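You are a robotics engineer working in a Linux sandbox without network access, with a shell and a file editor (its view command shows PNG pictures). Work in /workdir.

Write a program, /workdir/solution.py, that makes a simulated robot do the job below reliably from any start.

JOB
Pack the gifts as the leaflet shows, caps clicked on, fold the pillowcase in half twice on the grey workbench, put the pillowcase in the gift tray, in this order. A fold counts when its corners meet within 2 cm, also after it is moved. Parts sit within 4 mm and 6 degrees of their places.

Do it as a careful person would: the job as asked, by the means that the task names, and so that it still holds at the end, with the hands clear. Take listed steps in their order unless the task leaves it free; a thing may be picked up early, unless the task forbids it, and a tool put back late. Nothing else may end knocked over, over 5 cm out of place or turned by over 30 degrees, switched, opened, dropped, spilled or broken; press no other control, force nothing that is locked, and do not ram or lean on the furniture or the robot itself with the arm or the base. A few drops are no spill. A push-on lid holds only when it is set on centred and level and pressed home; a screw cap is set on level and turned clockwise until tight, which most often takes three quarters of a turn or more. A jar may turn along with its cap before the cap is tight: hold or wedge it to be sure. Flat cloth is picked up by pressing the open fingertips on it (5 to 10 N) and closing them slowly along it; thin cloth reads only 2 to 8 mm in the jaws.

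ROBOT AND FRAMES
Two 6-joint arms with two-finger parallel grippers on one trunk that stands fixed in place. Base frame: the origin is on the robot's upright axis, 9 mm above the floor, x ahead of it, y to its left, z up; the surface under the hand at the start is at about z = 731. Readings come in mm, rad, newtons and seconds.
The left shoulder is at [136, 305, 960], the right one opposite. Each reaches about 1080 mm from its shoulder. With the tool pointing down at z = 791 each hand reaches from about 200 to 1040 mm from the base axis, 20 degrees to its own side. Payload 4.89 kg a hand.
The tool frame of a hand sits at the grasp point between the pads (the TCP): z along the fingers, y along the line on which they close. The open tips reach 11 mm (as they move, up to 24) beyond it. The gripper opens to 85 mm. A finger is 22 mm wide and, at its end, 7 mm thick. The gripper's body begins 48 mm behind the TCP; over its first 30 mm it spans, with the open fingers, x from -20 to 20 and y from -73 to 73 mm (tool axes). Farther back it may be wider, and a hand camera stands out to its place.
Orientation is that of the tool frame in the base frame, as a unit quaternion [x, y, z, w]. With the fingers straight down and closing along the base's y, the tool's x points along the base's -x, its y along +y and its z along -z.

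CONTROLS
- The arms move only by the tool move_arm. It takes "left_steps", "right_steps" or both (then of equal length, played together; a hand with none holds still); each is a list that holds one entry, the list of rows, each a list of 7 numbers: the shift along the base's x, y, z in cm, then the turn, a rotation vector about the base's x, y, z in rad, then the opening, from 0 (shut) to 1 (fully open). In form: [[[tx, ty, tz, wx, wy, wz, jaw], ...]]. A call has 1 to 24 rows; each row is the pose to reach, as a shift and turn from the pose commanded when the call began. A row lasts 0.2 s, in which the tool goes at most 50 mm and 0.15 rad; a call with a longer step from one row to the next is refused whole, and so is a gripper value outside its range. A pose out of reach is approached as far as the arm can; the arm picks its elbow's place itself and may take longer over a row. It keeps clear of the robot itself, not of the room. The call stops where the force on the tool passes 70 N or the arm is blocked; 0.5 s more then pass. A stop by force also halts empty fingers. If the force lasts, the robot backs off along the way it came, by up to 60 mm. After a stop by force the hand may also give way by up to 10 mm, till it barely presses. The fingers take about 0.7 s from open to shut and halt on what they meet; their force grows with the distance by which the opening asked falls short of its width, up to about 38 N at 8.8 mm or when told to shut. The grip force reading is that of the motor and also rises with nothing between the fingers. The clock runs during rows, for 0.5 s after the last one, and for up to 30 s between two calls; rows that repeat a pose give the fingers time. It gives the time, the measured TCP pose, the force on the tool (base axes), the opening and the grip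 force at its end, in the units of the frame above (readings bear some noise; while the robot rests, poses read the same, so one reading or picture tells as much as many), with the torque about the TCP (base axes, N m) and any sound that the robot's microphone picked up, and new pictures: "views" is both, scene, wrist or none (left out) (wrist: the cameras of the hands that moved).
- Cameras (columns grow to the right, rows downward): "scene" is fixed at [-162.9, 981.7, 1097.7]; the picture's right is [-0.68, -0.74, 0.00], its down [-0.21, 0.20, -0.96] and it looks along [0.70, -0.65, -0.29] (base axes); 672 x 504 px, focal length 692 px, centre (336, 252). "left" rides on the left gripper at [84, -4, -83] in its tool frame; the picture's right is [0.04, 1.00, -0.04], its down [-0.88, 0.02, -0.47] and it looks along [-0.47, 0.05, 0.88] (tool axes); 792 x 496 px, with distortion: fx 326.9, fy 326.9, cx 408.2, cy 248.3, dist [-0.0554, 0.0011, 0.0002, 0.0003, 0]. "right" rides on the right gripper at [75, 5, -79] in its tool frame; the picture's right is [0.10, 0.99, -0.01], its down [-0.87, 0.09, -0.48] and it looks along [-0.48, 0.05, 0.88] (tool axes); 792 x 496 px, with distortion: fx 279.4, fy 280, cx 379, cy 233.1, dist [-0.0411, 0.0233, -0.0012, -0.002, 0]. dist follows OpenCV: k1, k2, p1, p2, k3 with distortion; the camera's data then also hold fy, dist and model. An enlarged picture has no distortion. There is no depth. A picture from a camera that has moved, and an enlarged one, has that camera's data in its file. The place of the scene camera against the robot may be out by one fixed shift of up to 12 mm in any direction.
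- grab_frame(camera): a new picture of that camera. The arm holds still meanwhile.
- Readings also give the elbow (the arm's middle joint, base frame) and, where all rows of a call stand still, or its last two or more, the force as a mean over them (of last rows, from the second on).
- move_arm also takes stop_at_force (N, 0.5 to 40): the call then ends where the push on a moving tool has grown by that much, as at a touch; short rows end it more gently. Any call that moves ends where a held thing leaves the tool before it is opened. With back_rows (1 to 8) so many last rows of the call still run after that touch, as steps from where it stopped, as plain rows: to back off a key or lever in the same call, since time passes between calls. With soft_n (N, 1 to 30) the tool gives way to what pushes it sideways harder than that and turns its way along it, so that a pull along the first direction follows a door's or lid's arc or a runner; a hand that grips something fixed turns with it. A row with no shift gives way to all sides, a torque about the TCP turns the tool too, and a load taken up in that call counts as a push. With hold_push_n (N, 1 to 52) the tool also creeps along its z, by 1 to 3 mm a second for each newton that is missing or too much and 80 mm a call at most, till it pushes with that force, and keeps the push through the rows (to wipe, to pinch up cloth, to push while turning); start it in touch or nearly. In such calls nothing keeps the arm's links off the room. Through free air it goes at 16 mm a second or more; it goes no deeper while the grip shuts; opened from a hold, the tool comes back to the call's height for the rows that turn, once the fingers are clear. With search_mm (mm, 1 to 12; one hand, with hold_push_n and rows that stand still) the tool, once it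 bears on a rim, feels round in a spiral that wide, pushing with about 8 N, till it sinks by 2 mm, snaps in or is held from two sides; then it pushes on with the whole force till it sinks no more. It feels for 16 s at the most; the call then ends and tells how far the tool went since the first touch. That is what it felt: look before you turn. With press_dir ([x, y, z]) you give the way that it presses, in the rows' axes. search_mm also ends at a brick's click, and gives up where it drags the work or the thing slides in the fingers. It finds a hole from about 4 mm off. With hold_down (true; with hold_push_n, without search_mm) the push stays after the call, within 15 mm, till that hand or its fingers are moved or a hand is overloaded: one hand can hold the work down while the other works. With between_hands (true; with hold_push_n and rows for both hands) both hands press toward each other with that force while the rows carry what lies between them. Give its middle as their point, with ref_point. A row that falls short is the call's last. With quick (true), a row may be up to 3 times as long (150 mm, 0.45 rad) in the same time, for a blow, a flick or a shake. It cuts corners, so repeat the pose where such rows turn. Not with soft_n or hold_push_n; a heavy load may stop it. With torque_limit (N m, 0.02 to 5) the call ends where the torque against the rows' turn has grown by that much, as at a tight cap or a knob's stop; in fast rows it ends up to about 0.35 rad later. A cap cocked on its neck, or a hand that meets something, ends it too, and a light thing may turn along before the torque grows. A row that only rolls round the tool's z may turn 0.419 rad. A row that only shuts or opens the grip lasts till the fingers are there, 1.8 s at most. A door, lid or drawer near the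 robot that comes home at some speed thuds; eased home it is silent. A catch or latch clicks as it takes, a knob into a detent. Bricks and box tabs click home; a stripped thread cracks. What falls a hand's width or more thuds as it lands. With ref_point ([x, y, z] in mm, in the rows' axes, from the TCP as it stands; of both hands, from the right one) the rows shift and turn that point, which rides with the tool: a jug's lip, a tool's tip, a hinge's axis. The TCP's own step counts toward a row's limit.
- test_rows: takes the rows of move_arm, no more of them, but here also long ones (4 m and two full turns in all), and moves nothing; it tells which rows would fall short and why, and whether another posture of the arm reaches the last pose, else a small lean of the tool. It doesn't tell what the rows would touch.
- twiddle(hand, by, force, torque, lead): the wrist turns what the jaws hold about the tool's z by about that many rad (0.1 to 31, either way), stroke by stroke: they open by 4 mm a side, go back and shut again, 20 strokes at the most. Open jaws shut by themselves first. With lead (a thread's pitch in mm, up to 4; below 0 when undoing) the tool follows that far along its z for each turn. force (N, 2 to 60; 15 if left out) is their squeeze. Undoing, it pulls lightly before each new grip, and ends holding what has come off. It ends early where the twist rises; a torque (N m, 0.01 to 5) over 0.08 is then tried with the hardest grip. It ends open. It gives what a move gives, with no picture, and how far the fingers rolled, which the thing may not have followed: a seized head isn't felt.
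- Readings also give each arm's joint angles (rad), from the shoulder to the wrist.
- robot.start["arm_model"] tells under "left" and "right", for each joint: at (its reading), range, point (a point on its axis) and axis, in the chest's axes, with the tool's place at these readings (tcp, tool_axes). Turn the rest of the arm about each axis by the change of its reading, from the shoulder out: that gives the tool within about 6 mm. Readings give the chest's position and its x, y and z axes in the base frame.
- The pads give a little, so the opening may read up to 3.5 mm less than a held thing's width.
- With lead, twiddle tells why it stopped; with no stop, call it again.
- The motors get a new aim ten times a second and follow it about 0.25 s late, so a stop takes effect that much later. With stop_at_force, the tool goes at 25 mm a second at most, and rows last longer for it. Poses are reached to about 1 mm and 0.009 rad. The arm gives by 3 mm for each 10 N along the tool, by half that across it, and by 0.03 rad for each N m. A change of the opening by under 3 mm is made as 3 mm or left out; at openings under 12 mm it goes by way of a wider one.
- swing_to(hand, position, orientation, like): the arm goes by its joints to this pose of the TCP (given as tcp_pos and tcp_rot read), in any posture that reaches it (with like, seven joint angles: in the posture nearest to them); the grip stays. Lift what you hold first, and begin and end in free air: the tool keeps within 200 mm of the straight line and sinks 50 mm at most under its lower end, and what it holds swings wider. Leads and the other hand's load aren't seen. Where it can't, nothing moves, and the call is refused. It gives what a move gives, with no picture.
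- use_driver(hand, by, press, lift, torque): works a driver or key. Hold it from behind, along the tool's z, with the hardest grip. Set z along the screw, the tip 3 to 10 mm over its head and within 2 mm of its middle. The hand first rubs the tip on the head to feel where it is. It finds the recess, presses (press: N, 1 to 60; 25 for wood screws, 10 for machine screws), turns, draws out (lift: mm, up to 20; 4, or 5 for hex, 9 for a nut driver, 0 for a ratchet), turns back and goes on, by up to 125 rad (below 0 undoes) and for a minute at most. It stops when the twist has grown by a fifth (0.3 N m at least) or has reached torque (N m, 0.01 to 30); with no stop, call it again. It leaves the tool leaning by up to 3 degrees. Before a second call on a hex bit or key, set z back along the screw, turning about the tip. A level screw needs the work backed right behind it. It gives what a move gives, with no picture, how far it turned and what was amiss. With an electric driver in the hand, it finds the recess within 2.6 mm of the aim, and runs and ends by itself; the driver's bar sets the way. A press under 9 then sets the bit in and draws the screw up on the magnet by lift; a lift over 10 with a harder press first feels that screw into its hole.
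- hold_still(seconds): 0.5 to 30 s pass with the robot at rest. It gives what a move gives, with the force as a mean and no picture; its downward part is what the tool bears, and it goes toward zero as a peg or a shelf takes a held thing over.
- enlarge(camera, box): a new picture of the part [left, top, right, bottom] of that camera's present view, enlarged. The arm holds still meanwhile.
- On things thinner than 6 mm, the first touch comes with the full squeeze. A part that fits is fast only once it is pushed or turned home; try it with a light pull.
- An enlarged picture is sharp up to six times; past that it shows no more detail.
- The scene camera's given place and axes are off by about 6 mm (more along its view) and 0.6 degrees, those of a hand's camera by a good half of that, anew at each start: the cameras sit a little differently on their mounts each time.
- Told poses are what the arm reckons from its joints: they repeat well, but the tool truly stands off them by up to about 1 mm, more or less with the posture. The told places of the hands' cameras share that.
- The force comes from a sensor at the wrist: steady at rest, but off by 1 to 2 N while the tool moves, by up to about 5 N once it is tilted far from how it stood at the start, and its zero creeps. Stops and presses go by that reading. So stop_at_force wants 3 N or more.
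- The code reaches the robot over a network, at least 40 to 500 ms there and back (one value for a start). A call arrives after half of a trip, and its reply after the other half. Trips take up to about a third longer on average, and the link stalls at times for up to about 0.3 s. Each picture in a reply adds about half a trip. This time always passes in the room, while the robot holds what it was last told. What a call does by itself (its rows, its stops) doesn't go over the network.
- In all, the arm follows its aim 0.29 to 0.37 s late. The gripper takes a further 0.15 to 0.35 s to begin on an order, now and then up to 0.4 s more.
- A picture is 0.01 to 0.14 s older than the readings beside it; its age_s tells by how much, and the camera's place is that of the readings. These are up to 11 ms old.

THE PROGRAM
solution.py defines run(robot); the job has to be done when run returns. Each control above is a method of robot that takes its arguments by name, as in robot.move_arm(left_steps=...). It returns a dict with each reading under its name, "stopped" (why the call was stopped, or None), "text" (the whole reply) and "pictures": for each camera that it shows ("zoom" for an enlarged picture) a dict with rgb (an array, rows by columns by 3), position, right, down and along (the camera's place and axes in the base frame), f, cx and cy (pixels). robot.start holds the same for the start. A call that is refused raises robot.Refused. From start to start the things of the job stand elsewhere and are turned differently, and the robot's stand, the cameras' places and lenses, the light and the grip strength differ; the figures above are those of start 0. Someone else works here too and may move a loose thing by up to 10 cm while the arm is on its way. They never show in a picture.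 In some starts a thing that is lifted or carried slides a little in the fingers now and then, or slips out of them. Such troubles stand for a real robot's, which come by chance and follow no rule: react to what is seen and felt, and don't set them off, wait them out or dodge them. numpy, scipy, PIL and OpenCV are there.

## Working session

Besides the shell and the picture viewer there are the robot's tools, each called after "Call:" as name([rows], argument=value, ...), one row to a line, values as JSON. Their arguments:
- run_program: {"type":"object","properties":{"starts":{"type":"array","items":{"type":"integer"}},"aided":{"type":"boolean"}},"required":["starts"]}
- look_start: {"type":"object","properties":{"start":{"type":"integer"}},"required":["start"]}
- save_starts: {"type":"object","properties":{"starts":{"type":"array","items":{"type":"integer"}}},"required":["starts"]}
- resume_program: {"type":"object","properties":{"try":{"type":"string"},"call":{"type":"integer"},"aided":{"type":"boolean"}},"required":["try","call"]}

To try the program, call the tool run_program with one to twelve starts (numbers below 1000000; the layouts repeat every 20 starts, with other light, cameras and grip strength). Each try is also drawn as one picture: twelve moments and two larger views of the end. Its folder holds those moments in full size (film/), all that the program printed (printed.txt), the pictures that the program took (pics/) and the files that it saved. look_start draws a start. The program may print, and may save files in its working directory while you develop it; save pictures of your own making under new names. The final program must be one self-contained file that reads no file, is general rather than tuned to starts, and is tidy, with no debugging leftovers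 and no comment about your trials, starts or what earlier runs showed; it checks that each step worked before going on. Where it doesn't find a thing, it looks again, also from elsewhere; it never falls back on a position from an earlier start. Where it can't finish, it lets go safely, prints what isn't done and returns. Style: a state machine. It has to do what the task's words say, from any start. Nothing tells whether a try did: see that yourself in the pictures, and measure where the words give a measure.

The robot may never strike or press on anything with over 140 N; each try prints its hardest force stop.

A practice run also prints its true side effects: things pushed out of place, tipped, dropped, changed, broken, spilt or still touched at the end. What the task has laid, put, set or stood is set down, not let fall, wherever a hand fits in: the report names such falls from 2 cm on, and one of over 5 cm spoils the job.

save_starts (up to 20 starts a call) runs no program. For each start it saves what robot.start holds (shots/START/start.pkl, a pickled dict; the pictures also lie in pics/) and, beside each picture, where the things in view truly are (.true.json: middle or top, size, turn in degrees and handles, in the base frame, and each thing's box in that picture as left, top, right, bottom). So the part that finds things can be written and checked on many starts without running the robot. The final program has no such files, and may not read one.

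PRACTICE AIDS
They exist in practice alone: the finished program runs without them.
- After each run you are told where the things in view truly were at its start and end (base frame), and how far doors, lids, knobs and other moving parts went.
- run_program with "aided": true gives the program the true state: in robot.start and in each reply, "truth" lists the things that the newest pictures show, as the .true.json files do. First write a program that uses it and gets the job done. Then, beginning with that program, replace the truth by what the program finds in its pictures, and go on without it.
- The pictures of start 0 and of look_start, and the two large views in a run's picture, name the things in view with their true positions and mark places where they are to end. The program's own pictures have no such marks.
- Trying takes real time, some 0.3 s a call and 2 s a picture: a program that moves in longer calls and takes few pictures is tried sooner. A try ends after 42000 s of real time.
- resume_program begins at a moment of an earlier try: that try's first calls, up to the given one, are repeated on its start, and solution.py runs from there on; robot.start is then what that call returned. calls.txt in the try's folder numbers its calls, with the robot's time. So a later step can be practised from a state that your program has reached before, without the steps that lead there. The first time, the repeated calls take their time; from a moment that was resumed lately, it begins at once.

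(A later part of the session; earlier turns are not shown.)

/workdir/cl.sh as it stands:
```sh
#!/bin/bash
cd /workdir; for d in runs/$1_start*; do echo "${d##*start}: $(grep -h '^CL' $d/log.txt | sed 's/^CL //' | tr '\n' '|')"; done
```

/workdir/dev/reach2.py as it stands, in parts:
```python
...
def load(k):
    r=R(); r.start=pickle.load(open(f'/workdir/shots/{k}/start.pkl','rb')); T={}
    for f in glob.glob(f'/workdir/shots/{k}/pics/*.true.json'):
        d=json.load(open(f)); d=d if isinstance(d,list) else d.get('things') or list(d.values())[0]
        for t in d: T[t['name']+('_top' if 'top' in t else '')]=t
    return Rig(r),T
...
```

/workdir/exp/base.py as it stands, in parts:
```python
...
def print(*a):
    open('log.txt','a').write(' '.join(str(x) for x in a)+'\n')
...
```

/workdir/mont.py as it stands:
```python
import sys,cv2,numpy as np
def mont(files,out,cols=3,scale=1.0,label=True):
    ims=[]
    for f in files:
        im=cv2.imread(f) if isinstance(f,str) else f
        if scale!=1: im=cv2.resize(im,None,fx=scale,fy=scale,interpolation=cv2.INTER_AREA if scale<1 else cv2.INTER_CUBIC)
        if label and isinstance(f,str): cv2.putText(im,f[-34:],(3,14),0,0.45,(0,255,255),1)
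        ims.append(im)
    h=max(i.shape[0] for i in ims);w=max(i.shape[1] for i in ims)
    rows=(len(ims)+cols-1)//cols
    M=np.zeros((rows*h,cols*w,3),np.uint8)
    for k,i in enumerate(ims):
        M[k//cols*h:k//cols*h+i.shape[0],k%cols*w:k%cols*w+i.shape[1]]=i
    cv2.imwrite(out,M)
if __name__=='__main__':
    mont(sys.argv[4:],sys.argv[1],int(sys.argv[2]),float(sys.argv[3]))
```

Call:
run_program(starts=[0,1,3,4,5,8,11,13,14,15,17,19], aided=true)

```text
start 0: the program ran to its end; ended at 145 s after 56 calls; force stops 0; side effects: none; picture: runs/040_start0/film.png
truly, at the start (base frame, mm): pillow mist bottle middle [692.0, 629.0, 791.0], turned -49.0 degrees; sleep balm jar middle [500.0, 507.0, 761.0], turned 4.0 degrees; lavender oil bottle middle [606.0, 560.0, 779.0], turned 139.0 degrees; white spray cap middle [718.0, 522.0, 753.0], turned -111.0 degrees; balm lid middle [599.0, 443.0, 747.0], turned 126.0 degrees; pillowcase middle [688.0, 191.0, 731.0], its own corners [[452.0, 298.0, 732.0], [520.0, 4.0, 732.0], [914.0, 90.0, 733.0], [846.0, 383.0, 732.0]], 100% lying open; grey workbench top [865.0, 203.0, 731.0], turned -76.0 degrees; gift tray top [715.0, -178.0, 735.0], turned -76.0 degrees; small gift board middle [616.0, 522.0, 735.0], turned -65.0 degrees
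truly, at the end (base frame, mm): pillow mist bottle middle [692.0, 629.0, 791.0], turned -49.0 degrees; sleep balm jar middle [500.0, 507.0, 761.0], turned 4.0 degrees; lavender oil bottle middle [606.0, 560.0, 779.0], turned 139.0 degrees; white spray cap middle [718.0, 522.0, 753.0], turned -111.0 degrees; balm lid middle [599.0, 443.0, 747.0], turned 126.0 degrees; pillowcase middle [696.0, -188.0, 740.0], its own corners [[776.0, -267.0, 739.0], [777.0, -273.0, 737.0], [777.0, -273.0, 736.0], [761.0, -271.0, 741.0]], 25% lying open; grey workbench top [865.0, 203.0, 731.0], turned -76.0 degrees; gift tray top [715.0, -178.0, 735.0], turned -76.0 degrees; gift tray middle [753.0, -169.0, 751.0], turned -76.0 degrees

start 1: the program ran to its end; ended at 141 s after 56 calls; force stops 0; side effects: none; picture: runs/040_start1/film.png
truly, at the start (base frame, mm): pillow mist bottle middle [639.0, 324.0, 788.0], turned 152.0 degrees; sleep balm jar middle [489.0, 311.0, 761.0], turned -63.0 degrees; lavender oil bottle middle [625.0, 209.0, 777.0], turned -41.0 degrees; white spray cap middle [753.0, 229.0, 753.0], turned 15.0 degrees; balm lid middle [709.0, 295.0, 747.0], turned -1.0 degrees; pillowcase middle [638.0, -65.0, 732.0], its own corners [[434.0, 94.0, 732.0], [431.0, -208.0, 732.0], [833.0, -218.0, 733.0], [837.0, 84.0, 732.0]], 100% lying open; grey workbench top [812.0, -96.0, 731.0], turned -90.0 degrees; gift tray top [579.0, -430.0, 735.0], turned -90.0 degrees; small gift board middle [622.0, 269.0, 735.0], turned -110.0 degrees; gift tray middle [616.0, -430.0, 750.0], turned -90.0 degrees; gift set leaflet middle [1009.0, -68.0, 858.0], turned -85.0 degrees
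truly, at the end (base frame, mm): pillow mist bottle middle [639.0, 324.0, 788.0], turned 152.0 degrees; sleep balm jar middle [489.0, 311.0, 761.0], turned -63.0 degrees; lavender oil bottle middle [625.0, 209.0, 777.0], turned -41.0 degrees; white spray cap middle [753.0, 229.0, 753.0], turned 15.0 degrees; balm lid middle [709.0, 295.0, 747.0], turned -1.0 degrees; pillowcase middle [573.0, -406.0, 744.0], its own corners [[663.0, -407.0, 736.0], [638.0, -396.0, 736.0], [632.0, -524.0, 736.0], [628.0, -501.0, 738.0]], 28% lying open; grey workbench top [812.0, -96.0, 731.0], turned -90.0 degrees; gift tray top [578.0, -428.0, 735.0], turned -91.0 degrees; gift tray middle [615.0, -429.0, 750.0], turned -91.0 degrees

start 3: the program ran to its end; ended at 115 s after 39 calls; force stops 1, the hardest at 85 N; side effects: gt case is still touched; picture: runs/040_start3/film.png
truly, at the start (base frame, mm): pillow mist bottle middle [657.0, 317.0, 798.0], turned -26.0 degrees; sleep balm jar middle [437.0, 303.0, 767.0], turned 163.0 degrees; lavender oil bottle middle [507.0, 359.0, 786.0], turned -45.0 degrees; white spray cap middle [639.0, 359.0, 758.0], turned -110.0 degrees; balm lid middle [490.0, 230.0, 752.0], turned 162.0 degrees; pillowcase middle [558.0, -12.0, 737.0], its own corners [[353.0, 146.0, 737.0], [351.0, -156.0, 737.0], [754.0, -163.0, 738.0], [756.0, 138.0, 737.0]], 100% lying open; grey workbench top [732.0, -41.0, 736.0], turned -90.0 degrees; gift tray top [497.0, -377.0, 740.0], turned -90.0 degrees; small gift board middle [562.0, 317.0, 740.0], turned -63.0 degrees; gift tray middle [539.0, -377.0, 757.0], turned -90.0 degrees
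truly, at the end (base frame, mm): pillow mist bottle middle [657.0, 317.0, 798.0], turned -26.0 degrees; sleep balm jar middle [437.0, 303.0, 767.0], turned 163.0 degrees; lavender oil bottle middle [507.0, 359.0, 786.0], turned -45.0 degrees; white spray cap middle [639.0, 359.0, 758.0], turned -110.0 degrees; balm lid middle [490.0, 230.0, 752.0], turned 162.0 degrees; pillowcase middle [448.0, -14.0, 741.0], its own corners [[516.0, -113.0, 738.0], [518.0, -108.0, 737.0], [487.0, -111.0, 737.0], [495.0, -111.0, 745.0]], 25% lying open; grey workbench top [732.0, -41.0, 736.0], turned -90.0 degrees; small gift board middle [562.0, 317.0, 740.0], turned -63.0 degrees; gift tray middle [539.0, -377.0, 757.0], turned -90.0 degrees

start 4: the program ran to its end; ended at 135 s after 55 calls; force stops 0; side effects: none; picture: runs/040_start4/film.png
truly, at the start (base frame, mm): pillow mist bottle middle [480.0, 418.0, 795.0], turned -55.0 degrees; sleep balm jar middle [420.0, 324.0, 759.0], turned -165.0 degrees; lavender oil bottle middle [671.0, 408.0, 784.0], turned -78.0 degrees; white spray cap middle [567.0, 419.0, 759.0], turned 160.0 degrees; balm lid middle [593.0, 349.0, 754.0], turned -82.0 degrees; pillowcase middle [576.0, 43.0, 738.0], its own corners [[369.0, 198.0, 739.0], [372.0, -104.0, 739.0], [774.0, -105.0, 740.0], [772.0, 196.0, 739.0]], 100% lying open; grey workbench top [751.0, 16.0, 738.0], turned -89.0 degrees; gift tray top [525.0, -323.0, 742.0], turned -89.0 degrees; gift tray middle [562.0, -323.0, 757.0], turned -89.0 degrees; small gift board middle [555.0, 390.0, 742.0], turned -106.0 degrees; gift set leaflet middle [945.0, 4.0, 875.0], turned -80.0 degrees
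truly, at the end (base frame, mm): pillow mist bottle middle [480.0, 418.0, 795.0], turned -55.0 degrees; sleep balm jar middle [420.0, 324.0, 759.0], turned -165.0 degrees; lavender oil bottle middle [671.0, 408.0, 784.0], turned -78.0 degrees; white spray cap middle [567.0, 419.0, 759.0], turned 160.0 degrees; balm lid middle [593.0, 349.0, 754.0], turned -82.0 degrees; pillowcase middle [478.0, 1.0, 750.0], its own corners [[603.0, 40.0, 739.0], [613.0, -22.0, 739.0], [494.0, -116.0, 739.0], [499.0, -85.0, 740.0]], 26% lying open; grey workbench top [751.0, 16.0, 738.0], turned -89.0 degrees; small gift board middle [555.0, 390.0, 742.0], turned -106.0 degrees; gift tray middle [562.0, -323.0, 757.0], turned -89.0 degrees

start 5: the program ran to its end; ended at 161 s after 56 calls; force stops 0; side effects: none; picture: runs/040_start5/film.png
truly, at the start (base frame, mm): pillow mist bottle middle [761.0, 227.0, 813.0], turned 27.0 degrees; sleep balm jar middle [575.0, 310.0, 781.0], turned -104.0 degrees; lavender oil bottle middle [538.0, 277.0, 800.0], turned -2.0 degrees; white spray cap middle [668.0, 425.0, 762.0], turned -10.0 degrees; balm lid middle [750.0, 346.0, 765.0], turned -46.0 degrees; pillowcase middle [643.0, -9.0, 749.0], its own corners [[462.0, 176.0, 749.0], [418.0, -122.0, 749.0], [815.0, -187.0, 751.0], [860.0, 111.0, 749.0]], 100% lying open; grey workbench top [811.0, -63.0, 748.0], turned -98.0 degrees; gift tray top [529.0, -362.0, 753.0], turned -98.0 degrees; small gift board middle [652.0, 311.0, 752.0], turned -101.0 degrees; gift tray middle [572.0, -368.0, 770.0], turned -98.0 degrees
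truly, at the end (base frame, mm): pillow mist bottle middle [761.0, 227.0, 813.0], turned 27.0 degrees; sleep balm jar middle [575.0, 310.0, 781.0], turned -104.0 degrees; lavender oil bottle middle [538.0, 277.0, 800.0], turned -2.0 degrees; white spray cap middle [668.0, 425.0, 762.0], turned -10.0 degrees; balm lid middle [750.0, 346.0, 765.0], turned -46.0 degrees; pillowcase middle [501.0, -331.0, 760.0], its own corners [[608.0, -320.0, 753.0], [584.0, -326.0, 753.0], [581.0, -419.0, 753.0], [544.0, -455.0, 753.0]], 28% lying open; grey workbench top [811.0, -63.0, 748.0], turned -98.0 degrees; gift tray top [529.0, -362.0, 753.0], turned -98.0 degrees; gift tray middle [572.0, -368.0, 770.0], turned -98.0 degrees

start 8: the program ran to its end; ended at 142 s after 56 calls; force stops 0; side effects: none; picture: runs/040_start8/film.png
truly, at the start (base frame, mm): pillow mist bottle middle [598.0, 461.0, 810.0], turned 132.0 degrees; sleep balm jar middle [416.0, 514.0, 777.0], turned -55.0 degrees; lavender oil bottle middle [451.0, 429.0, 798.0], turned -88.0 degrees; white spray cap middle [553.0, 418.0, 772.0], turned -125.0 degrees; balm lid middle [656.0, 378.0, 766.0], turned 75.0 degrees; pillowcase middle [612.0, 130.0, 750.0], its own corners [[399.0, 278.0, 750.0], [412.0, -23.0, 750.0], [815.0, -11.0, 752.0], [802.0, 290.0, 750.0]], 100% lying open; grey workbench top [787.0, 110.0, 750.0], turned -87.0 degrees; gift tray top [570.0, -237.0, 753.0], turned -87.0 degrees; small gift board middle [560.0, 448.0, 754.0], turned -95.0 degrees; gift tray middle [610.0, -235.0, 769.0], turned -87.0 degrees
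truly, at the end (base frame, mm): pillow mist bottle middle [598.0, 461.0, 810.0], turned 132.0 degrees; sleep balm jar middle [416.0, 514.0, 777.0], turned -55.0 degrees; lavender oil bottle middle [451.0, 429.0, 798.0], turned -88.0 degrees; white spray cap middle [553.0, 418.0, 772.0], turned -125.0 degrees; balm lid middle [656.0, 378.0, 766.0], turned 75.0 degrees; pillowcase middle [566.0, -217.0, 764.0], its own corners [[668.0, -145.0, 757.0], [638.0, -134.0, 754.0], [636.0, -329.0, 754.0], [612.0, -342.0, 755.0]], 29% lying open; grey workbench top [787.0, 110.0, 750.0], turned -87.0 degrees; gift tray top [570.0, -237.0, 753.0], turned -87.0 degrees; gift tray middle [610.0, -235.0, 769.0], turned -87.0 degrees

start 11: the program ran to its end; ended at 141 s after 56 calls; force stops 0; side effects: none; picture: runs/040_start11/film.png
truly, at the start (base frame, mm): pillow mist bottle middle [687.0, 474.0, 788.0], turned 19.0 degrees; sleep balm jar middle [471.0, 454.0, 760.0], turned -93.0 degrees; lavender oil bottle middle [604.0, 486.0, 777.0], turned 39.0 degrees; white spray cap middle [451.0, 379.0, 752.0], turned -112.0 degrees; balm lid middle [565.0, 427.0, 747.0], turned -178.0 degrees; pillowcase middle [686.0, 133.0, 731.0], its own corners [[451.0, 242.0, 731.0], [515.0, -52.0, 731.0], [910.0, 28.0, 733.0], [846.0, 323.0, 731.0]], 100% lying open; grey workbench top [862.0, 142.0, 731.0], turned -77.0 degrees; gift tray top [709.0, -236.0, 734.0], turned -77.0 degrees; small gift board middle [577.0, 457.0, 735.0], turned -77.0 degrees; gift tray middle [746.0, -228.0, 749.0], turned -77.0 degrees
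truly, at the end (base frame, mm): pillow mist bottle middle [687.0, 474.0, 788.0], turned 19.0 degrees; sleep balm jar middle [471.0, 454.0, 760.0], turned -93.0 degrees; lavender oil bottle middle [604.0, 486.0, 777.0], turned 39.0 degrees; white spray cap middle [451.0, 379.0, 752.0], turned -112.0 degrees; balm lid middle [565.0, 427.0, 747.0], turned -178.0 degrees; pillowcase middle [698.0, -234.0, 740.0], its own corners [[783.0, -300.0, 753.0], [796.0, -306.0, 750.0], [788.0, -309.0, 735.0], [757.0, -323.0, 738.0]], 27% lying open; grey workbench top [862.0, 142.0, 731.0], turned -77.0 degrees; gift tray top [709.0, -236.0, 734.0], turned -77.0 degrees; gift tray middle [746.0, -228.0, 749.0], turned -77.0 degrees

start 13: the program ran to its end; ended at 146 s after 56 calls; force stops 0; side effects: none; picture: runs/040_start13/film.png
truly, at the start (base frame, mm): pillow mist bottle middle [616.0, 467.0, 796.0], turned 94.0 degrees; sleep balm jar middle [378.0, 436.0, 765.0], turned -8.0 degrees; lavender oil bottle middle [450.0, 527.0, 784.0], turned -128.0 degrees; white spray cap middle [457.0, 462.0, 756.0], turned -153.0 degrees; balm lid middle [496.0, 393.0, 746.0], turned -2.0 degrees; pillowcase middle [614.0, 148.0, 734.0], its own corners [[378.0, 253.0, 734.0], [448.0, -41.0, 734.0], [841.0, 48.0, 735.0], [771.0, 341.0, 734.0]], 100% lying open; grey workbench top [791.0, 161.0, 733.0], turned -76.0 degrees; gift tray top [641.0, -221.0, 737.0], turned -76.0 degrees; small gift board middle [493.0, 489.0, 737.0], turned -68.0 degrees; gift tray middle [682.0, -211.0, 754.0], turned -76.0 degrees
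truly, at the end (base frame, mm): pillow mist bottle middle [616.0, 467.0, 796.0], turned 94.0 degrees; sleep balm jar middle [378.0, 436.0, 765.0], turned -8.0 degrees; lavender oil bottle middle [450.0, 527.0, 784.0], turned -128.0 degrees; white spray cap middle [457.0, 462.0, 756.0], turned -153.0 degrees; balm lid middle [496.0, 393.0, 746.0], turned -2.0 degrees; pillowcase middle [624.0, -200.0, 747.0], its own corners [[729.0, -163.0, 738.0], [710.0, -138.0, 738.0], [722.0, -300.0, 738.0], [686.0, -292.0, 740.0]], 29% lying open; grey workbench top [791.0, 161.0, 733.0], turned -76.0 degrees; gift tray top [641.0, -221.0, 737.0], turned -76.0 degrees; gift tray middle [682.0, -211.0, 754.0], turned -76.0 degrees

start 14: the program ran to its end; ended at 142 s after 56 calls; force stops 0; side effects: none; picture: runs/040_start14/film.png
truly, at the start (base frame, mm): pillow mist bottle middle [717.0, 475.0, 809.0], turned 6.0 degrees; sleep balm jar middle [439.0, 389.0, 776.0], turned 74.0 degrees; lavender oil bottle middle [626.0, 459.0, 797.0], turned 33.0 degrees; white spray cap middle [514.0, 507.0, 772.0], turned -22.0 degrees; balm lid middle [444.0, 532.0, 766.0], turned -106.0 degrees; pillowcase middle [692.0, 160.0, 750.0], its own corners [[456.0, 266.0, 750.0], [524.0, -27.0, 750.0], [917.0, 59.0, 752.0], [849.0, 353.0, 750.0]], 100% lying open; grey workbench top [868.0, 172.0, 750.0], turned -76.0 degrees; gift tray top [720.0, -208.0, 753.0], turned -76.0 degrees; small gift board middle [574.0, 502.0, 754.0], turned -77.0 degrees; gift tray middle [758.0, -199.0, 769.0], turned -76.0 degrees
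truly, at the end (base frame, mm): pillow mist bottle middle [717.0, 475.0, 809.0], turned 6.0 degrees; sleep balm jar middle [439.0, 389.0, 776.0], turned 74.0 degrees; lavender oil bottle middle [626.0, 459.0, 797.0], turned 33.0 degrees; white spray cap middle [514.0, 507.0, 772.0], turned -22.0 degrees; balm lid middle [444.0, 532.0, 766.0], turned -106.0 degrees; pillowcase middle [708.0, -215.0, 758.0], its own corners [[798.0, -276.0, 758.0], [792.0, -298.0, 770.0], [810.0, -294.0, 768.0], [773.0, -278.0, 759.0]], 28% lying open; grey workbench top [868.0, 172.0, 750.0], turned -76.0 degrees; gift tray top [720.0, -208.0, 753.0], turned -76.0 degrees; gift tray middle [758.0, -199.0, 769.0], turned -76.0 degrees

start 15: the program ran to its end; ended at 135 s after 56 calls; force stops 0; side effects: none; picture: runs/040_start15/film.png
truly, at the start (base frame, mm): pillow mist bottle middle [499.0, 318.0, 779.0], turned 36.0 degrees; sleep balm jar middle [786.0, 440.0, 751.0], turned -68.0 degrees; lavender oil bottle middle [582.0, 460.0, 776.0], turned -146.0 degrees; white spray cap middle [630.0, 378.0, 752.0], turned -155.0 degrees; balm lid middle [707.0, 410.0, 746.0], turned 17.0 degrees; pillowcase middle [627.0, 47.0, 731.0], its own corners [[441.0, 227.0, 731.0], [406.0, -73.0, 731.0], [805.0, -124.0, 733.0], [840.0, 175.0, 731.0]], 100% lying open; grey workbench top [797.0, -1.0, 731.0], turned -96.0 degrees; gift tray top [531.0, -309.0, 734.0], turned -96.0 degrees; small gift board middle [637.0, 389.0, 735.0], turned -109.0 degrees; gift tray middle [567.0, -313.0, 749.0], turned -96.0 degrees
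truly, at the end (base frame, mm): pillow mist bottle middle [499.0, 318.0, 779.0], turned 36.0 degrees; sleep balm jar middle [786.0, 440.0, 751.0], turned -68.0 degrees; lavender oil bottle middle [582.0, 460.0, 776.0], turned -146.0 degrees; white spray cap middle [630.0, 378.0, 752.0], turned -155.0 degrees; balm lid middle [707.0, 410.0, 746.0], turned 17.0 degrees; pillowcase middle [515.0, -303.0, 741.0], its own corners [[570.0, -401.0, 746.0], [563.0, -412.0, 743.0], [568.0, -412.0, 737.0], [553.0, -406.0, 746.0]], 26% lying open; grey workbench top [797.0, -1.0, 731.0], turned -96.0 degrees; gift tray top [530.0, -308.0, 734.0], turned -97.0 degrees; gift tray middle [567.0, -312.0, 749.0], turned -97.0 degrees

start 17: the program ran to its end; ended at 131 s after 56 calls; force stops 0; side effects: none; picture: runs/040_start17/film.png
truly, at the start (base frame, mm): pillow mist bottle middle [664.0, 523.0, 754.0], turned 122.0 degrees; sleep balm jar middle [415.0, 399.0, 766.0], turned 150.0 degrees; lavender oil bottle middle [636.0, 381.0, 776.0], turned 119.0 degrees; white spray cap middle [501.0, 461.0, 758.0], turned 21.0 degrees; balm lid middle [451.0, 310.0, 751.0], turned -104.0 degrees; pillowcase middle [603.0, 79.0, 735.0], its own corners [[378.0, 207.0, 736.0], [419.0, -92.0, 736.0], [818.0, -43.0, 737.0], [778.0, 256.0, 736.0]], 100% lying open; grey workbench top [780.0, 75.0, 735.0], turned -82.0 degrees; gift tray top [594.0, -291.0, 739.0], turned -82.0 degrees; small gift board middle [494.0, 405.0, 739.0], turned -60.0 degrees; gift tray middle [635.0, -285.0, 755.0], turned -82.0 degrees; gift set leaflet middle [1017.0, -106.0, 862.0], turned -73.0 degrees
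truly, at the end (base frame, mm): pillow mist bottle middle [664.0, 523.0, 754.0], turned 122.0 degrees; sleep balm jar middle [415.0, 399.0, 766.0], turned 150.0 degrees; lavender oil bottle middle [636.0, 381.0, 776.0], turned 119.0 degrees; white spray cap middle [501.0, 461.0, 758.0], turned 21.0 degrees; balm lid middle [451.0, 310.0, 751.0], turned -104.0 degrees; pillowcase middle [563.0, -292.0, 748.0], its own corners [[658.0, -364.0, 743.0], [655.0, -368.0, 741.0], [654.0, -384.0, 740.0], [619.0, -325.0, 743.0]], 27% lying open; grey workbench top [780.0, 75.0, 735.0], turned -82.0 degrees; gift tray top [594.0, -291.0, 739.0], turned -82.0 degrees; gift tray middle [635.0, -285.0, 755.0], turned -82.0 degrees

start 19: the program ran to its end; ended at 156 s after 56 calls; force stops 0; side effects: none; picture: runs/040_start19/film.png
truly, at the start (base frame, mm): pillow mist bottle middle [602.0, 481.0, 747.0], turned 3.0 degrees; sleep balm jar middle [379.0, 308.0, 755.0], turned 33.0 degrees; lavender oil bottle middle [539.0, 437.0, 768.0], turned 25.0 degrees; white spray cap middle [417.0, 389.0, 751.0], turned -164.0 degrees; balm lid middle [474.0, 436.0, 742.0], turned -97.0 degrees; pillowcase middle [576.0, 67.0, 731.0], its own corners [[359.0, 207.0, 731.0], [382.0, -94.0, 731.0], [784.0, -67.0, 732.0], [761.0, 233.0, 731.0]], 100% lying open; grey workbench top [753.0, 52.0, 730.0], turned -85.0 degrees; gift tray top [550.0, -302.0, 734.0], turned -85.0 degrees; small gift board middle [530.0, 344.0, 734.0], turned -90.0 degrees; gift tray middle [587.0, -299.0, 749.0], turned -85.0 degrees
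truly, at the end (base frame, mm): pillow mist bottle middle [602.0, 481.0, 747.0], turned 3.0 degrees; sleep balm jar middle [379.0, 308.0, 755.0], turned 33.0 degrees; lavender oil bottle middle [539.0, 437.0, 768.0], turned 25.0 degrees; white spray cap middle [417.0, 389.0, 751.0], turned -164.0 degrees; balm lid middle [474.0, 436.0, 742.0], turned -97.0 degrees; pillowcase middle [524.0, -294.0, 739.0], its own corners [[590.0, -392.0, 736.0], [597.0, -384.0, 735.0], [639.0, -358.0, 735.0], [574.0, -392.0, 738.0]], 29% lying open; grey workbench top [753.0, 52.0, 730.0], turned -85.0 degrees; gift tray top [549.0, -300.0, 734.0], turned -85.0 degrees; gift tray middle [586.0, -297.0, 749.0], turned -85.0 degrees
```

```bash
cd /workdir && ./cl.sh 040 | sed 's/|pleat[^|]*//' | sort -k2
```

```text
1: 108 4|f2 14,17 10,21 0,26 z5 h41 a26 G26|j2/3 14,16 10,21 1,26 z5 h34 a23 G26|re 41,-69 26,-62 14,6 z15 h25 a28 G81|j10/4 39,-62 24,-55 11,13 z14 h33 a25 G81|re 34,-83 45,-81 5,8 z15 h31 a27 G98|j4/4 40,-79 51,-75 15,14 z3 h37 a25 G96|tray 35,-94 10,-105 4,23 z2 h46 a28 G128|s0.94|
4: 108 4|miss|f2 15,-5 4,2 1,6 z5 h33 a26 G18|j10/3 12,-3 2,8 -1,12 z5 h65 a23 G20|re 81,-99 60,-41 1,15 z3 h42 a31 G139|j3/0 106,-118 89,-58 28,0 z6 h32 a31 G159|re 111,-120 119,-57 -6,31 z1 h48 a26 G191|j0/25 106,-123 114,-61 -6,31 z1 h47 a26 G190|EXC Slipped('what was held slipped out of the fingers') 1736|
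3: 108 9|f2 14,0 13,-11 -1,0 z5 h35 a25 G18|j5/3 16,1 15,-10 2,0 z5 h33 a22 G19|re 22,1 24,-4 -8,-1 z9 h25 a25 G32|j2/64 22,1 24,-4 -8,-1 z8 h24 a25 G32|EXC Trouble('stopped in row 3 (left hand): the force on the tool passed its limit at 85 N (the readings are from after the stop); the commanded pose is no 1736|
8: 108 9|f2 15,-3 11,-10 3,-2 z6 h32 a26 G16|j4/3 17,-3 17,-13 9,-5 z6 h38 a23 G22|re 20,-3 21,-11 16,-5 z6 h25 a27 G24|j3/4 26,-5 26,-13 22,-6 z5 h31 a24 G29|re 67,-50 62,-57 30,-16 z1 h24 a31 G84|j3/3 66,-45 63,-54 29,-13 z1 h27 a27 G83|tray 66,-194 37,-206 25,-12 z3 h47 a29 G210|s1.00|
0: 88 4|f2 11,-2 10,-4 1,3 z5 h40 a26 G12|j5/4 12,-2 11,-2 2,5 z5 h36 a21 G13|re 13,-1 10,1 6,11 z5 h24 a26 G14|j5/7 12,0 10,1 6,11 z5 h38 a22 G13|re 16,0 7,8 1,16 z5 h33 a26 G22|j5/3 14,-2 8,7 4,14 z5 h36 a22 G19|tray 16,0 15,6 15,6 z5 h35 a25 G17|s1.00|
15: 88 4|f2 14,-5 7,-3 2,3 z7 h34 a27 G15|j8/9 16,-4 10,-1 5,6 z7 h51 a22 G16|re 16,-5 8,4 12,8 z7 h38 a26 G16|j10/3 16,-5 9,5 11,10 z7 h50 a23 G16|re 17,-7 13,5 19,7 z7 h32 a27 G21|j5/4 16,-5 11,7 16,9 z7 h46 a23 G20|tray 16,-7 11,5 16,4 z9 h43 a26 G18|s0.93|
13: 88 9|f2 12,12 5,21 0,27 z6 h36 a27 G27|j11/4 13,11 4,18 -2,23 z6 h48 a20 G24|re 13,10 5,20 5,26 z6 h33 a27 G27|j11/8 13,8 6,18 4,25 z6 h47 a21 G26|re 16,11 7,26 8,31 z6 h32 a28 G32|j11/9 15,11 7,26 9,31 z6 h47 a23 G33|tray 73,-115 61,-144 33,16 z2 h45 a29 G162|s1.07|
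19: 88 9|f2 13,2 6,2 0,7 z5 h33 a26 G14|j14/4 13,1 7,1 1,7 z5 h37 a21 G13|re 14,1 11,6 7,10 z5 h31 a26 G14|j13/4 15,1 12,6 8,9 z5 h37 a22 G15|re 8,5 19,-3 52,-20 z4 h26 a28 G56|j10/4 8,5 17,-3 48,-18 z4 h46 a23 G51|tray 16,1 24,-6 68,-28 z3 h34 a29 G73|s0.94|
11: 98 4|f2 14,-3 9,-2 1,4 z7 h42 a26 G15|j4/10 21,-6 21,-7 13,0 z6 h39 a23 G23|re 24,-14 28,-8 26,-3 z6 h27 a27 G29|j4/4 29,-18 33,-12 32,-7 z6 h37 a23 G35|re 33,-19 34,-9 43,-3 z6 h29 a28 G43|j4/4 34,-20 35,-9 44,-3 z7 h39 a24 G44|tray 31,-17 42,-8 33,-7 z18 h39 a27 G44|s0.95|
14: 98 4|f2 15,2 5,3 -2,11 z6 h24 a27 G19|j5/10 15,3 5,4 -2,13 z6 h35 a23 G20|re 17,2 6,9 10,12 z6 h20 a27 G17|j5/4 16,3 3,20 7,24 z6 h32 a24 G26|re 16,2 0,24 17,24 z6 h18 a28 G30|j5/8 16,3 1,27 17,26 z6 h32 a25 G32|tray 25,4 14,24 32,24 z12 h26 a28 G41|s0.98|
5: 98 9|f2 10,-1 6,-5 2,1 z5 h28 a25 G10|j5/4 12,-2 8,-5 3,1 z5 h39 a20 G12|re 18,-1 11,-3 18,-24 z3 h24 a25 G30|j10/4 18,-1 11,-3 17,-23 z3 h39 a21 G28|re 46,-82 10,-65 18,-37 z2 h33 a27 G94|j9/4 50,-82 23,-65 28,-37 z0 h45 a23 G96|tray 45,-143 22,-133 32,-41 z0 h32 a28 G149|s1.09|
17: 98 9|f2 9,0 4,-8 -2,0 z6 h38 a25 G11|j7/8 16,0 13,-7 7,0 z5 h40 a21 G17|re 15,-3 13,-9 7,-1 z6 h34 a26 G17|j4/4 33,-5 31,-10 25,-1 z8 h42 a21 G34|re 18,-4 14,-4 11,8 z6 h33 a26 G18|j4/6 33,-4 30,-3 27,10 z6 h38 a21 G33|tray 33,44 30,48 26,63 z3 h39 a27 G69|s1.03|
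```

```bash
cd /workdir && cat dev/pk.py | head -20; cat > dev/t1.py <<'EOF'
import pickle,sys,glob,numpy as np
np.set_printoptions(precision=0,suppress=True,linewidth=200)
for st in (1,13,0,8):
  for r in ('038','039','040'):
    D=pickle.load(open(f'runs/{r}_start{st}/pack.pkl','rb'))['D']; out=[]
    for d in D:
        if d['tag'] in('strip0','pleat'):
            C=np.array(d['truth']['pillowcase']['own_corners'])
            if d['tag']=='strip0': u=(C[0]+C[3]-C[1]-C[2]); u/=np.linalg.norm(u); v=np.cross([0,0,1],u); A=np.array([u,v]).T; C0=C
            out+=[d['tag'],(C[0]-C[3])@A,(C[1]-C[2])@A, ((C-C0)@A).ravel() if d['tag']=='pleat' else '']
    print(st,r,*out)
EOF
python3 dev/t1.py; grep -n "hold_push" runs/038_start13/log.txt runs/040_start13/log.txt | cut -c1-330 | head -5; grep -B2 -A1 "passed its" runs/040_start3/log.txt | cut -c1-400
```

```text
import pickle,glob,numpy as np,cv2,sys
sys.path.insert(0,'/workdir')
from mont import mont
np.set_printoptions(precision=1, suppress=True, linewidth=170)
for _f in sorted(glob.glob('/workdir/src/[a-z]_*.py')): exec(compile(open(_f).read(),_f,'exec'))
KINDS={k.name:k for k in GIFTS+CAPS}
def loadrun(pat,sel=lambda x:True):
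    d=pickle.load(open(sorted(glob.glob(f'/workdir/runs/{pat}/pack.pkl'))[-1],'rb')); cams={h:Camera() for h in HANDS}; V=[]
    for h,(m,c) in d['cams'].items(): cams[h].mount,cams[h].cast=m,c
    for x in d['D']:
        if sel(x):
            p=dict(x['pic']); p['rgb']=cv2.imdecode(p['jpg'],1)
            v=View(p,Step(x['tcp'],Rotation.from_quat(x['rot']),x['jaw']),cams[x['hand']]); v.x=x; V.append(v)
    return d,V
def draw(v,pts,img=None,col=(0,255,0)):
    img=v.rgb[...,::-1].copy() if img is None else img
    for q in v.project(pts): cv2.circle(img,tuple((q*16).astype(int)),24,col,-1,cv2.LINE_AA,4)
    return img
def sheet(imgs,cols,scale,out='v/a.jpg'):
    h,w=max(i.shape[0] for i in imgs),max(i.shape[1] for i in imgs); rows=-(-len(imgs)//cols); S=np.zeros((rows*h,cols*w,3),np.uint8)
1 038 strip0 [ 8. -0.] [ 8. -0.]  pleat [13. -0.] [3. 2.] [-58.  -3.  54.  -5.  59.  -7. -63.  -3.]
1 039 strip0 [ 8. -0.] [ 8. -0.]  pleat [12. -6.] [3. 2.] [-54.   6.  55.  -5.  60.  -7. -59.  12.]
1 040 strip0 [ 8. -0.] [7. 0.]  pleat [13. -6.] [4. 1.] [-54.   4.  55.  -4.  58.  -4. -59.   9.]
13 038 strip0 [6. 0.] [6. 2.]  pleat [11.  1.] [ 4. -0.] [-59.  -4.  56. -10.  59.  -9. -63.  -5.]
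13 039 strip0 [ 7. -1.] [7. 1.]  pleat [ 12. -11.] [6. 1.] [-50.   7.  57.  -6.  59.  -6. -55.  17.]
13 040 strip0 [ 7. -1.] [7. 1.]  pleat [ 12. -11.] [6. 1.] [-50.   7.  57.  -6.  59.  -6. -55.  17.]
0 038 strip0 [6. 0.] [7. 5.]  pleat [19.  2.] [7. 5.] [-60.  -3.  58.   1.  58.   1. -72.  -5.]
0 039 strip0 [6. 1.] [7. 3.]  pleat [11.  1.] [5. 4.] [-62.  -2.  57.  -6.  59.  -7. -67.  -2.]
0 040 strip0 [7. 1.] [8. 3.]  pleat [9. 1.] [7. 2.] [-62.  -3.  56.   4.  57.   4. -65.  -2.]
8 038 strip0 [7. 0.] [7. 2.]  pleat [11.  0.] [4. 3.] [-60.  -3.  59.  -8.  62.  -8. -65.  -3.]
8 039 strip0 [7. 0.] [7. 2.]  pleat [11.  0.] [3. 3.] [-63.  -2.  52.   3.  56.   2. -67.  -2.]
8 040 strip0 [ 6. -1.] [7. 2.]  pleat [12. -0.] [5. 3.] [-60.  -5.  55.   0.  57.  -0. -66.  -5.]
runs/038_start13/log.txt:5:  [4] t=18.1 real=52 {'hold_push_n': 8} l:[581.1, 277.2, 758.8] F[0.9, -0.5, 6.8] T[0.03, -0.12, 0.02] o2.5 g20.7 r:[638.9, 24.0, 758.8] F[-1.5, -0.1, 8.5] T[-0.02, -0.18, -0.01] o2.8 g7.3  
runs/038_start13/log.txt:12:  [12] t=48.5 real=188 {'hold_push_n': 14} l:[555.7, 181.5, 758.8] F[2.3, 2.2, 13.6] T[0.05, -0.06, 0.0] o3.2 g20.5 r:[633.6, 79.7, 759.9] F[1.0, 2.3, 13.0] T[-0.14, -0.14, -0.01] o7.5 g9.4  
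runs/040_start13/log.txt:5:  [4] t=18.1 real=40 {'hold_push_n': 8} l:[581.3, 277.4, 758.5] F[0.1, -0.9, 7.1] T[-0.13, -0.05, 0.01] o2.8 g8.8 r:[638.7, 24.4, 758.3] F[-0.9, 0.3, 8.6] T[-0.07, -0.13, -0.01] o5.2 g4.3  
runs/040_start13/log.txt:12:  [12] t=48.3 real=194 {'hold_push_n': 14} l:[554.9, 180.4, 758.7] F[-0.4, 0.0, 13.7] T[0.0, -0.26, -0.02] o6.0 g4.7 r:[633.6, 79.1, 759.8] F[-0.6, 3.1, 14.6] T[-0.1, -0.19, -0.02] o7.2 g8.0  
runs/040_start13/log.txt:23:  [23] t=72.4 real=333 {'hold_push_n': 9} l:[451.7, 180.5, 757.5] F[-1.6, 0.3, 11.2] T[0.09, -0.19, 0.02] o32.0 g2.6 r:[487.8, 43.4, 758.4] F[0.0, 1.5, 9.8] T[-0.01, -0.31, -0.03] o32.0 g1.9  
  [37] t=113.1 real=556  l:[358.0, 59.0, 754.1] F[-48.6, -7.3, -18.9] T[-0.22, -0.26, 0.18] o63.9 g22.5 r:[376.0, -83.9, 766.8] F[0.8, -0.2, 0.1] T[0.04, 0.11, 0.0] o2.4 g8.7  
CL j2/64 22,1 24,-4 -8,-1 z8 h24 a25 G32
  [39] t=114.9 real=570  l:[351.3, 59.1, 757.5] F[-23.9, 2.4, 10.6] T[-0.03, -0.52, -0.03] o50.0 g22.6 r:[378.6, -84.3, 771.7] F[1.1, -0.8, -1.3] T[0.11, 0.15, 0.02] o2.4 g8.5 row 3 (left hand): the force on the tool passed its limit at 85 N (the readings {'stops so far': '1, the hardest at 85 N'}
CL EXC Trouble('stopped in row 3 (left hand): the force on the tool passed its limit at 85 N (the readings are from after the stop); the commanded pose is no 1736
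```

```bash
cd /workdir && python3 mont.py v/a.jpg 4 0.6 $(for s in 0 15 19 5; do ls runs/040_start$s/pics/*right.png | sed -n 4,7p; done)
```

```text
(no output)
```

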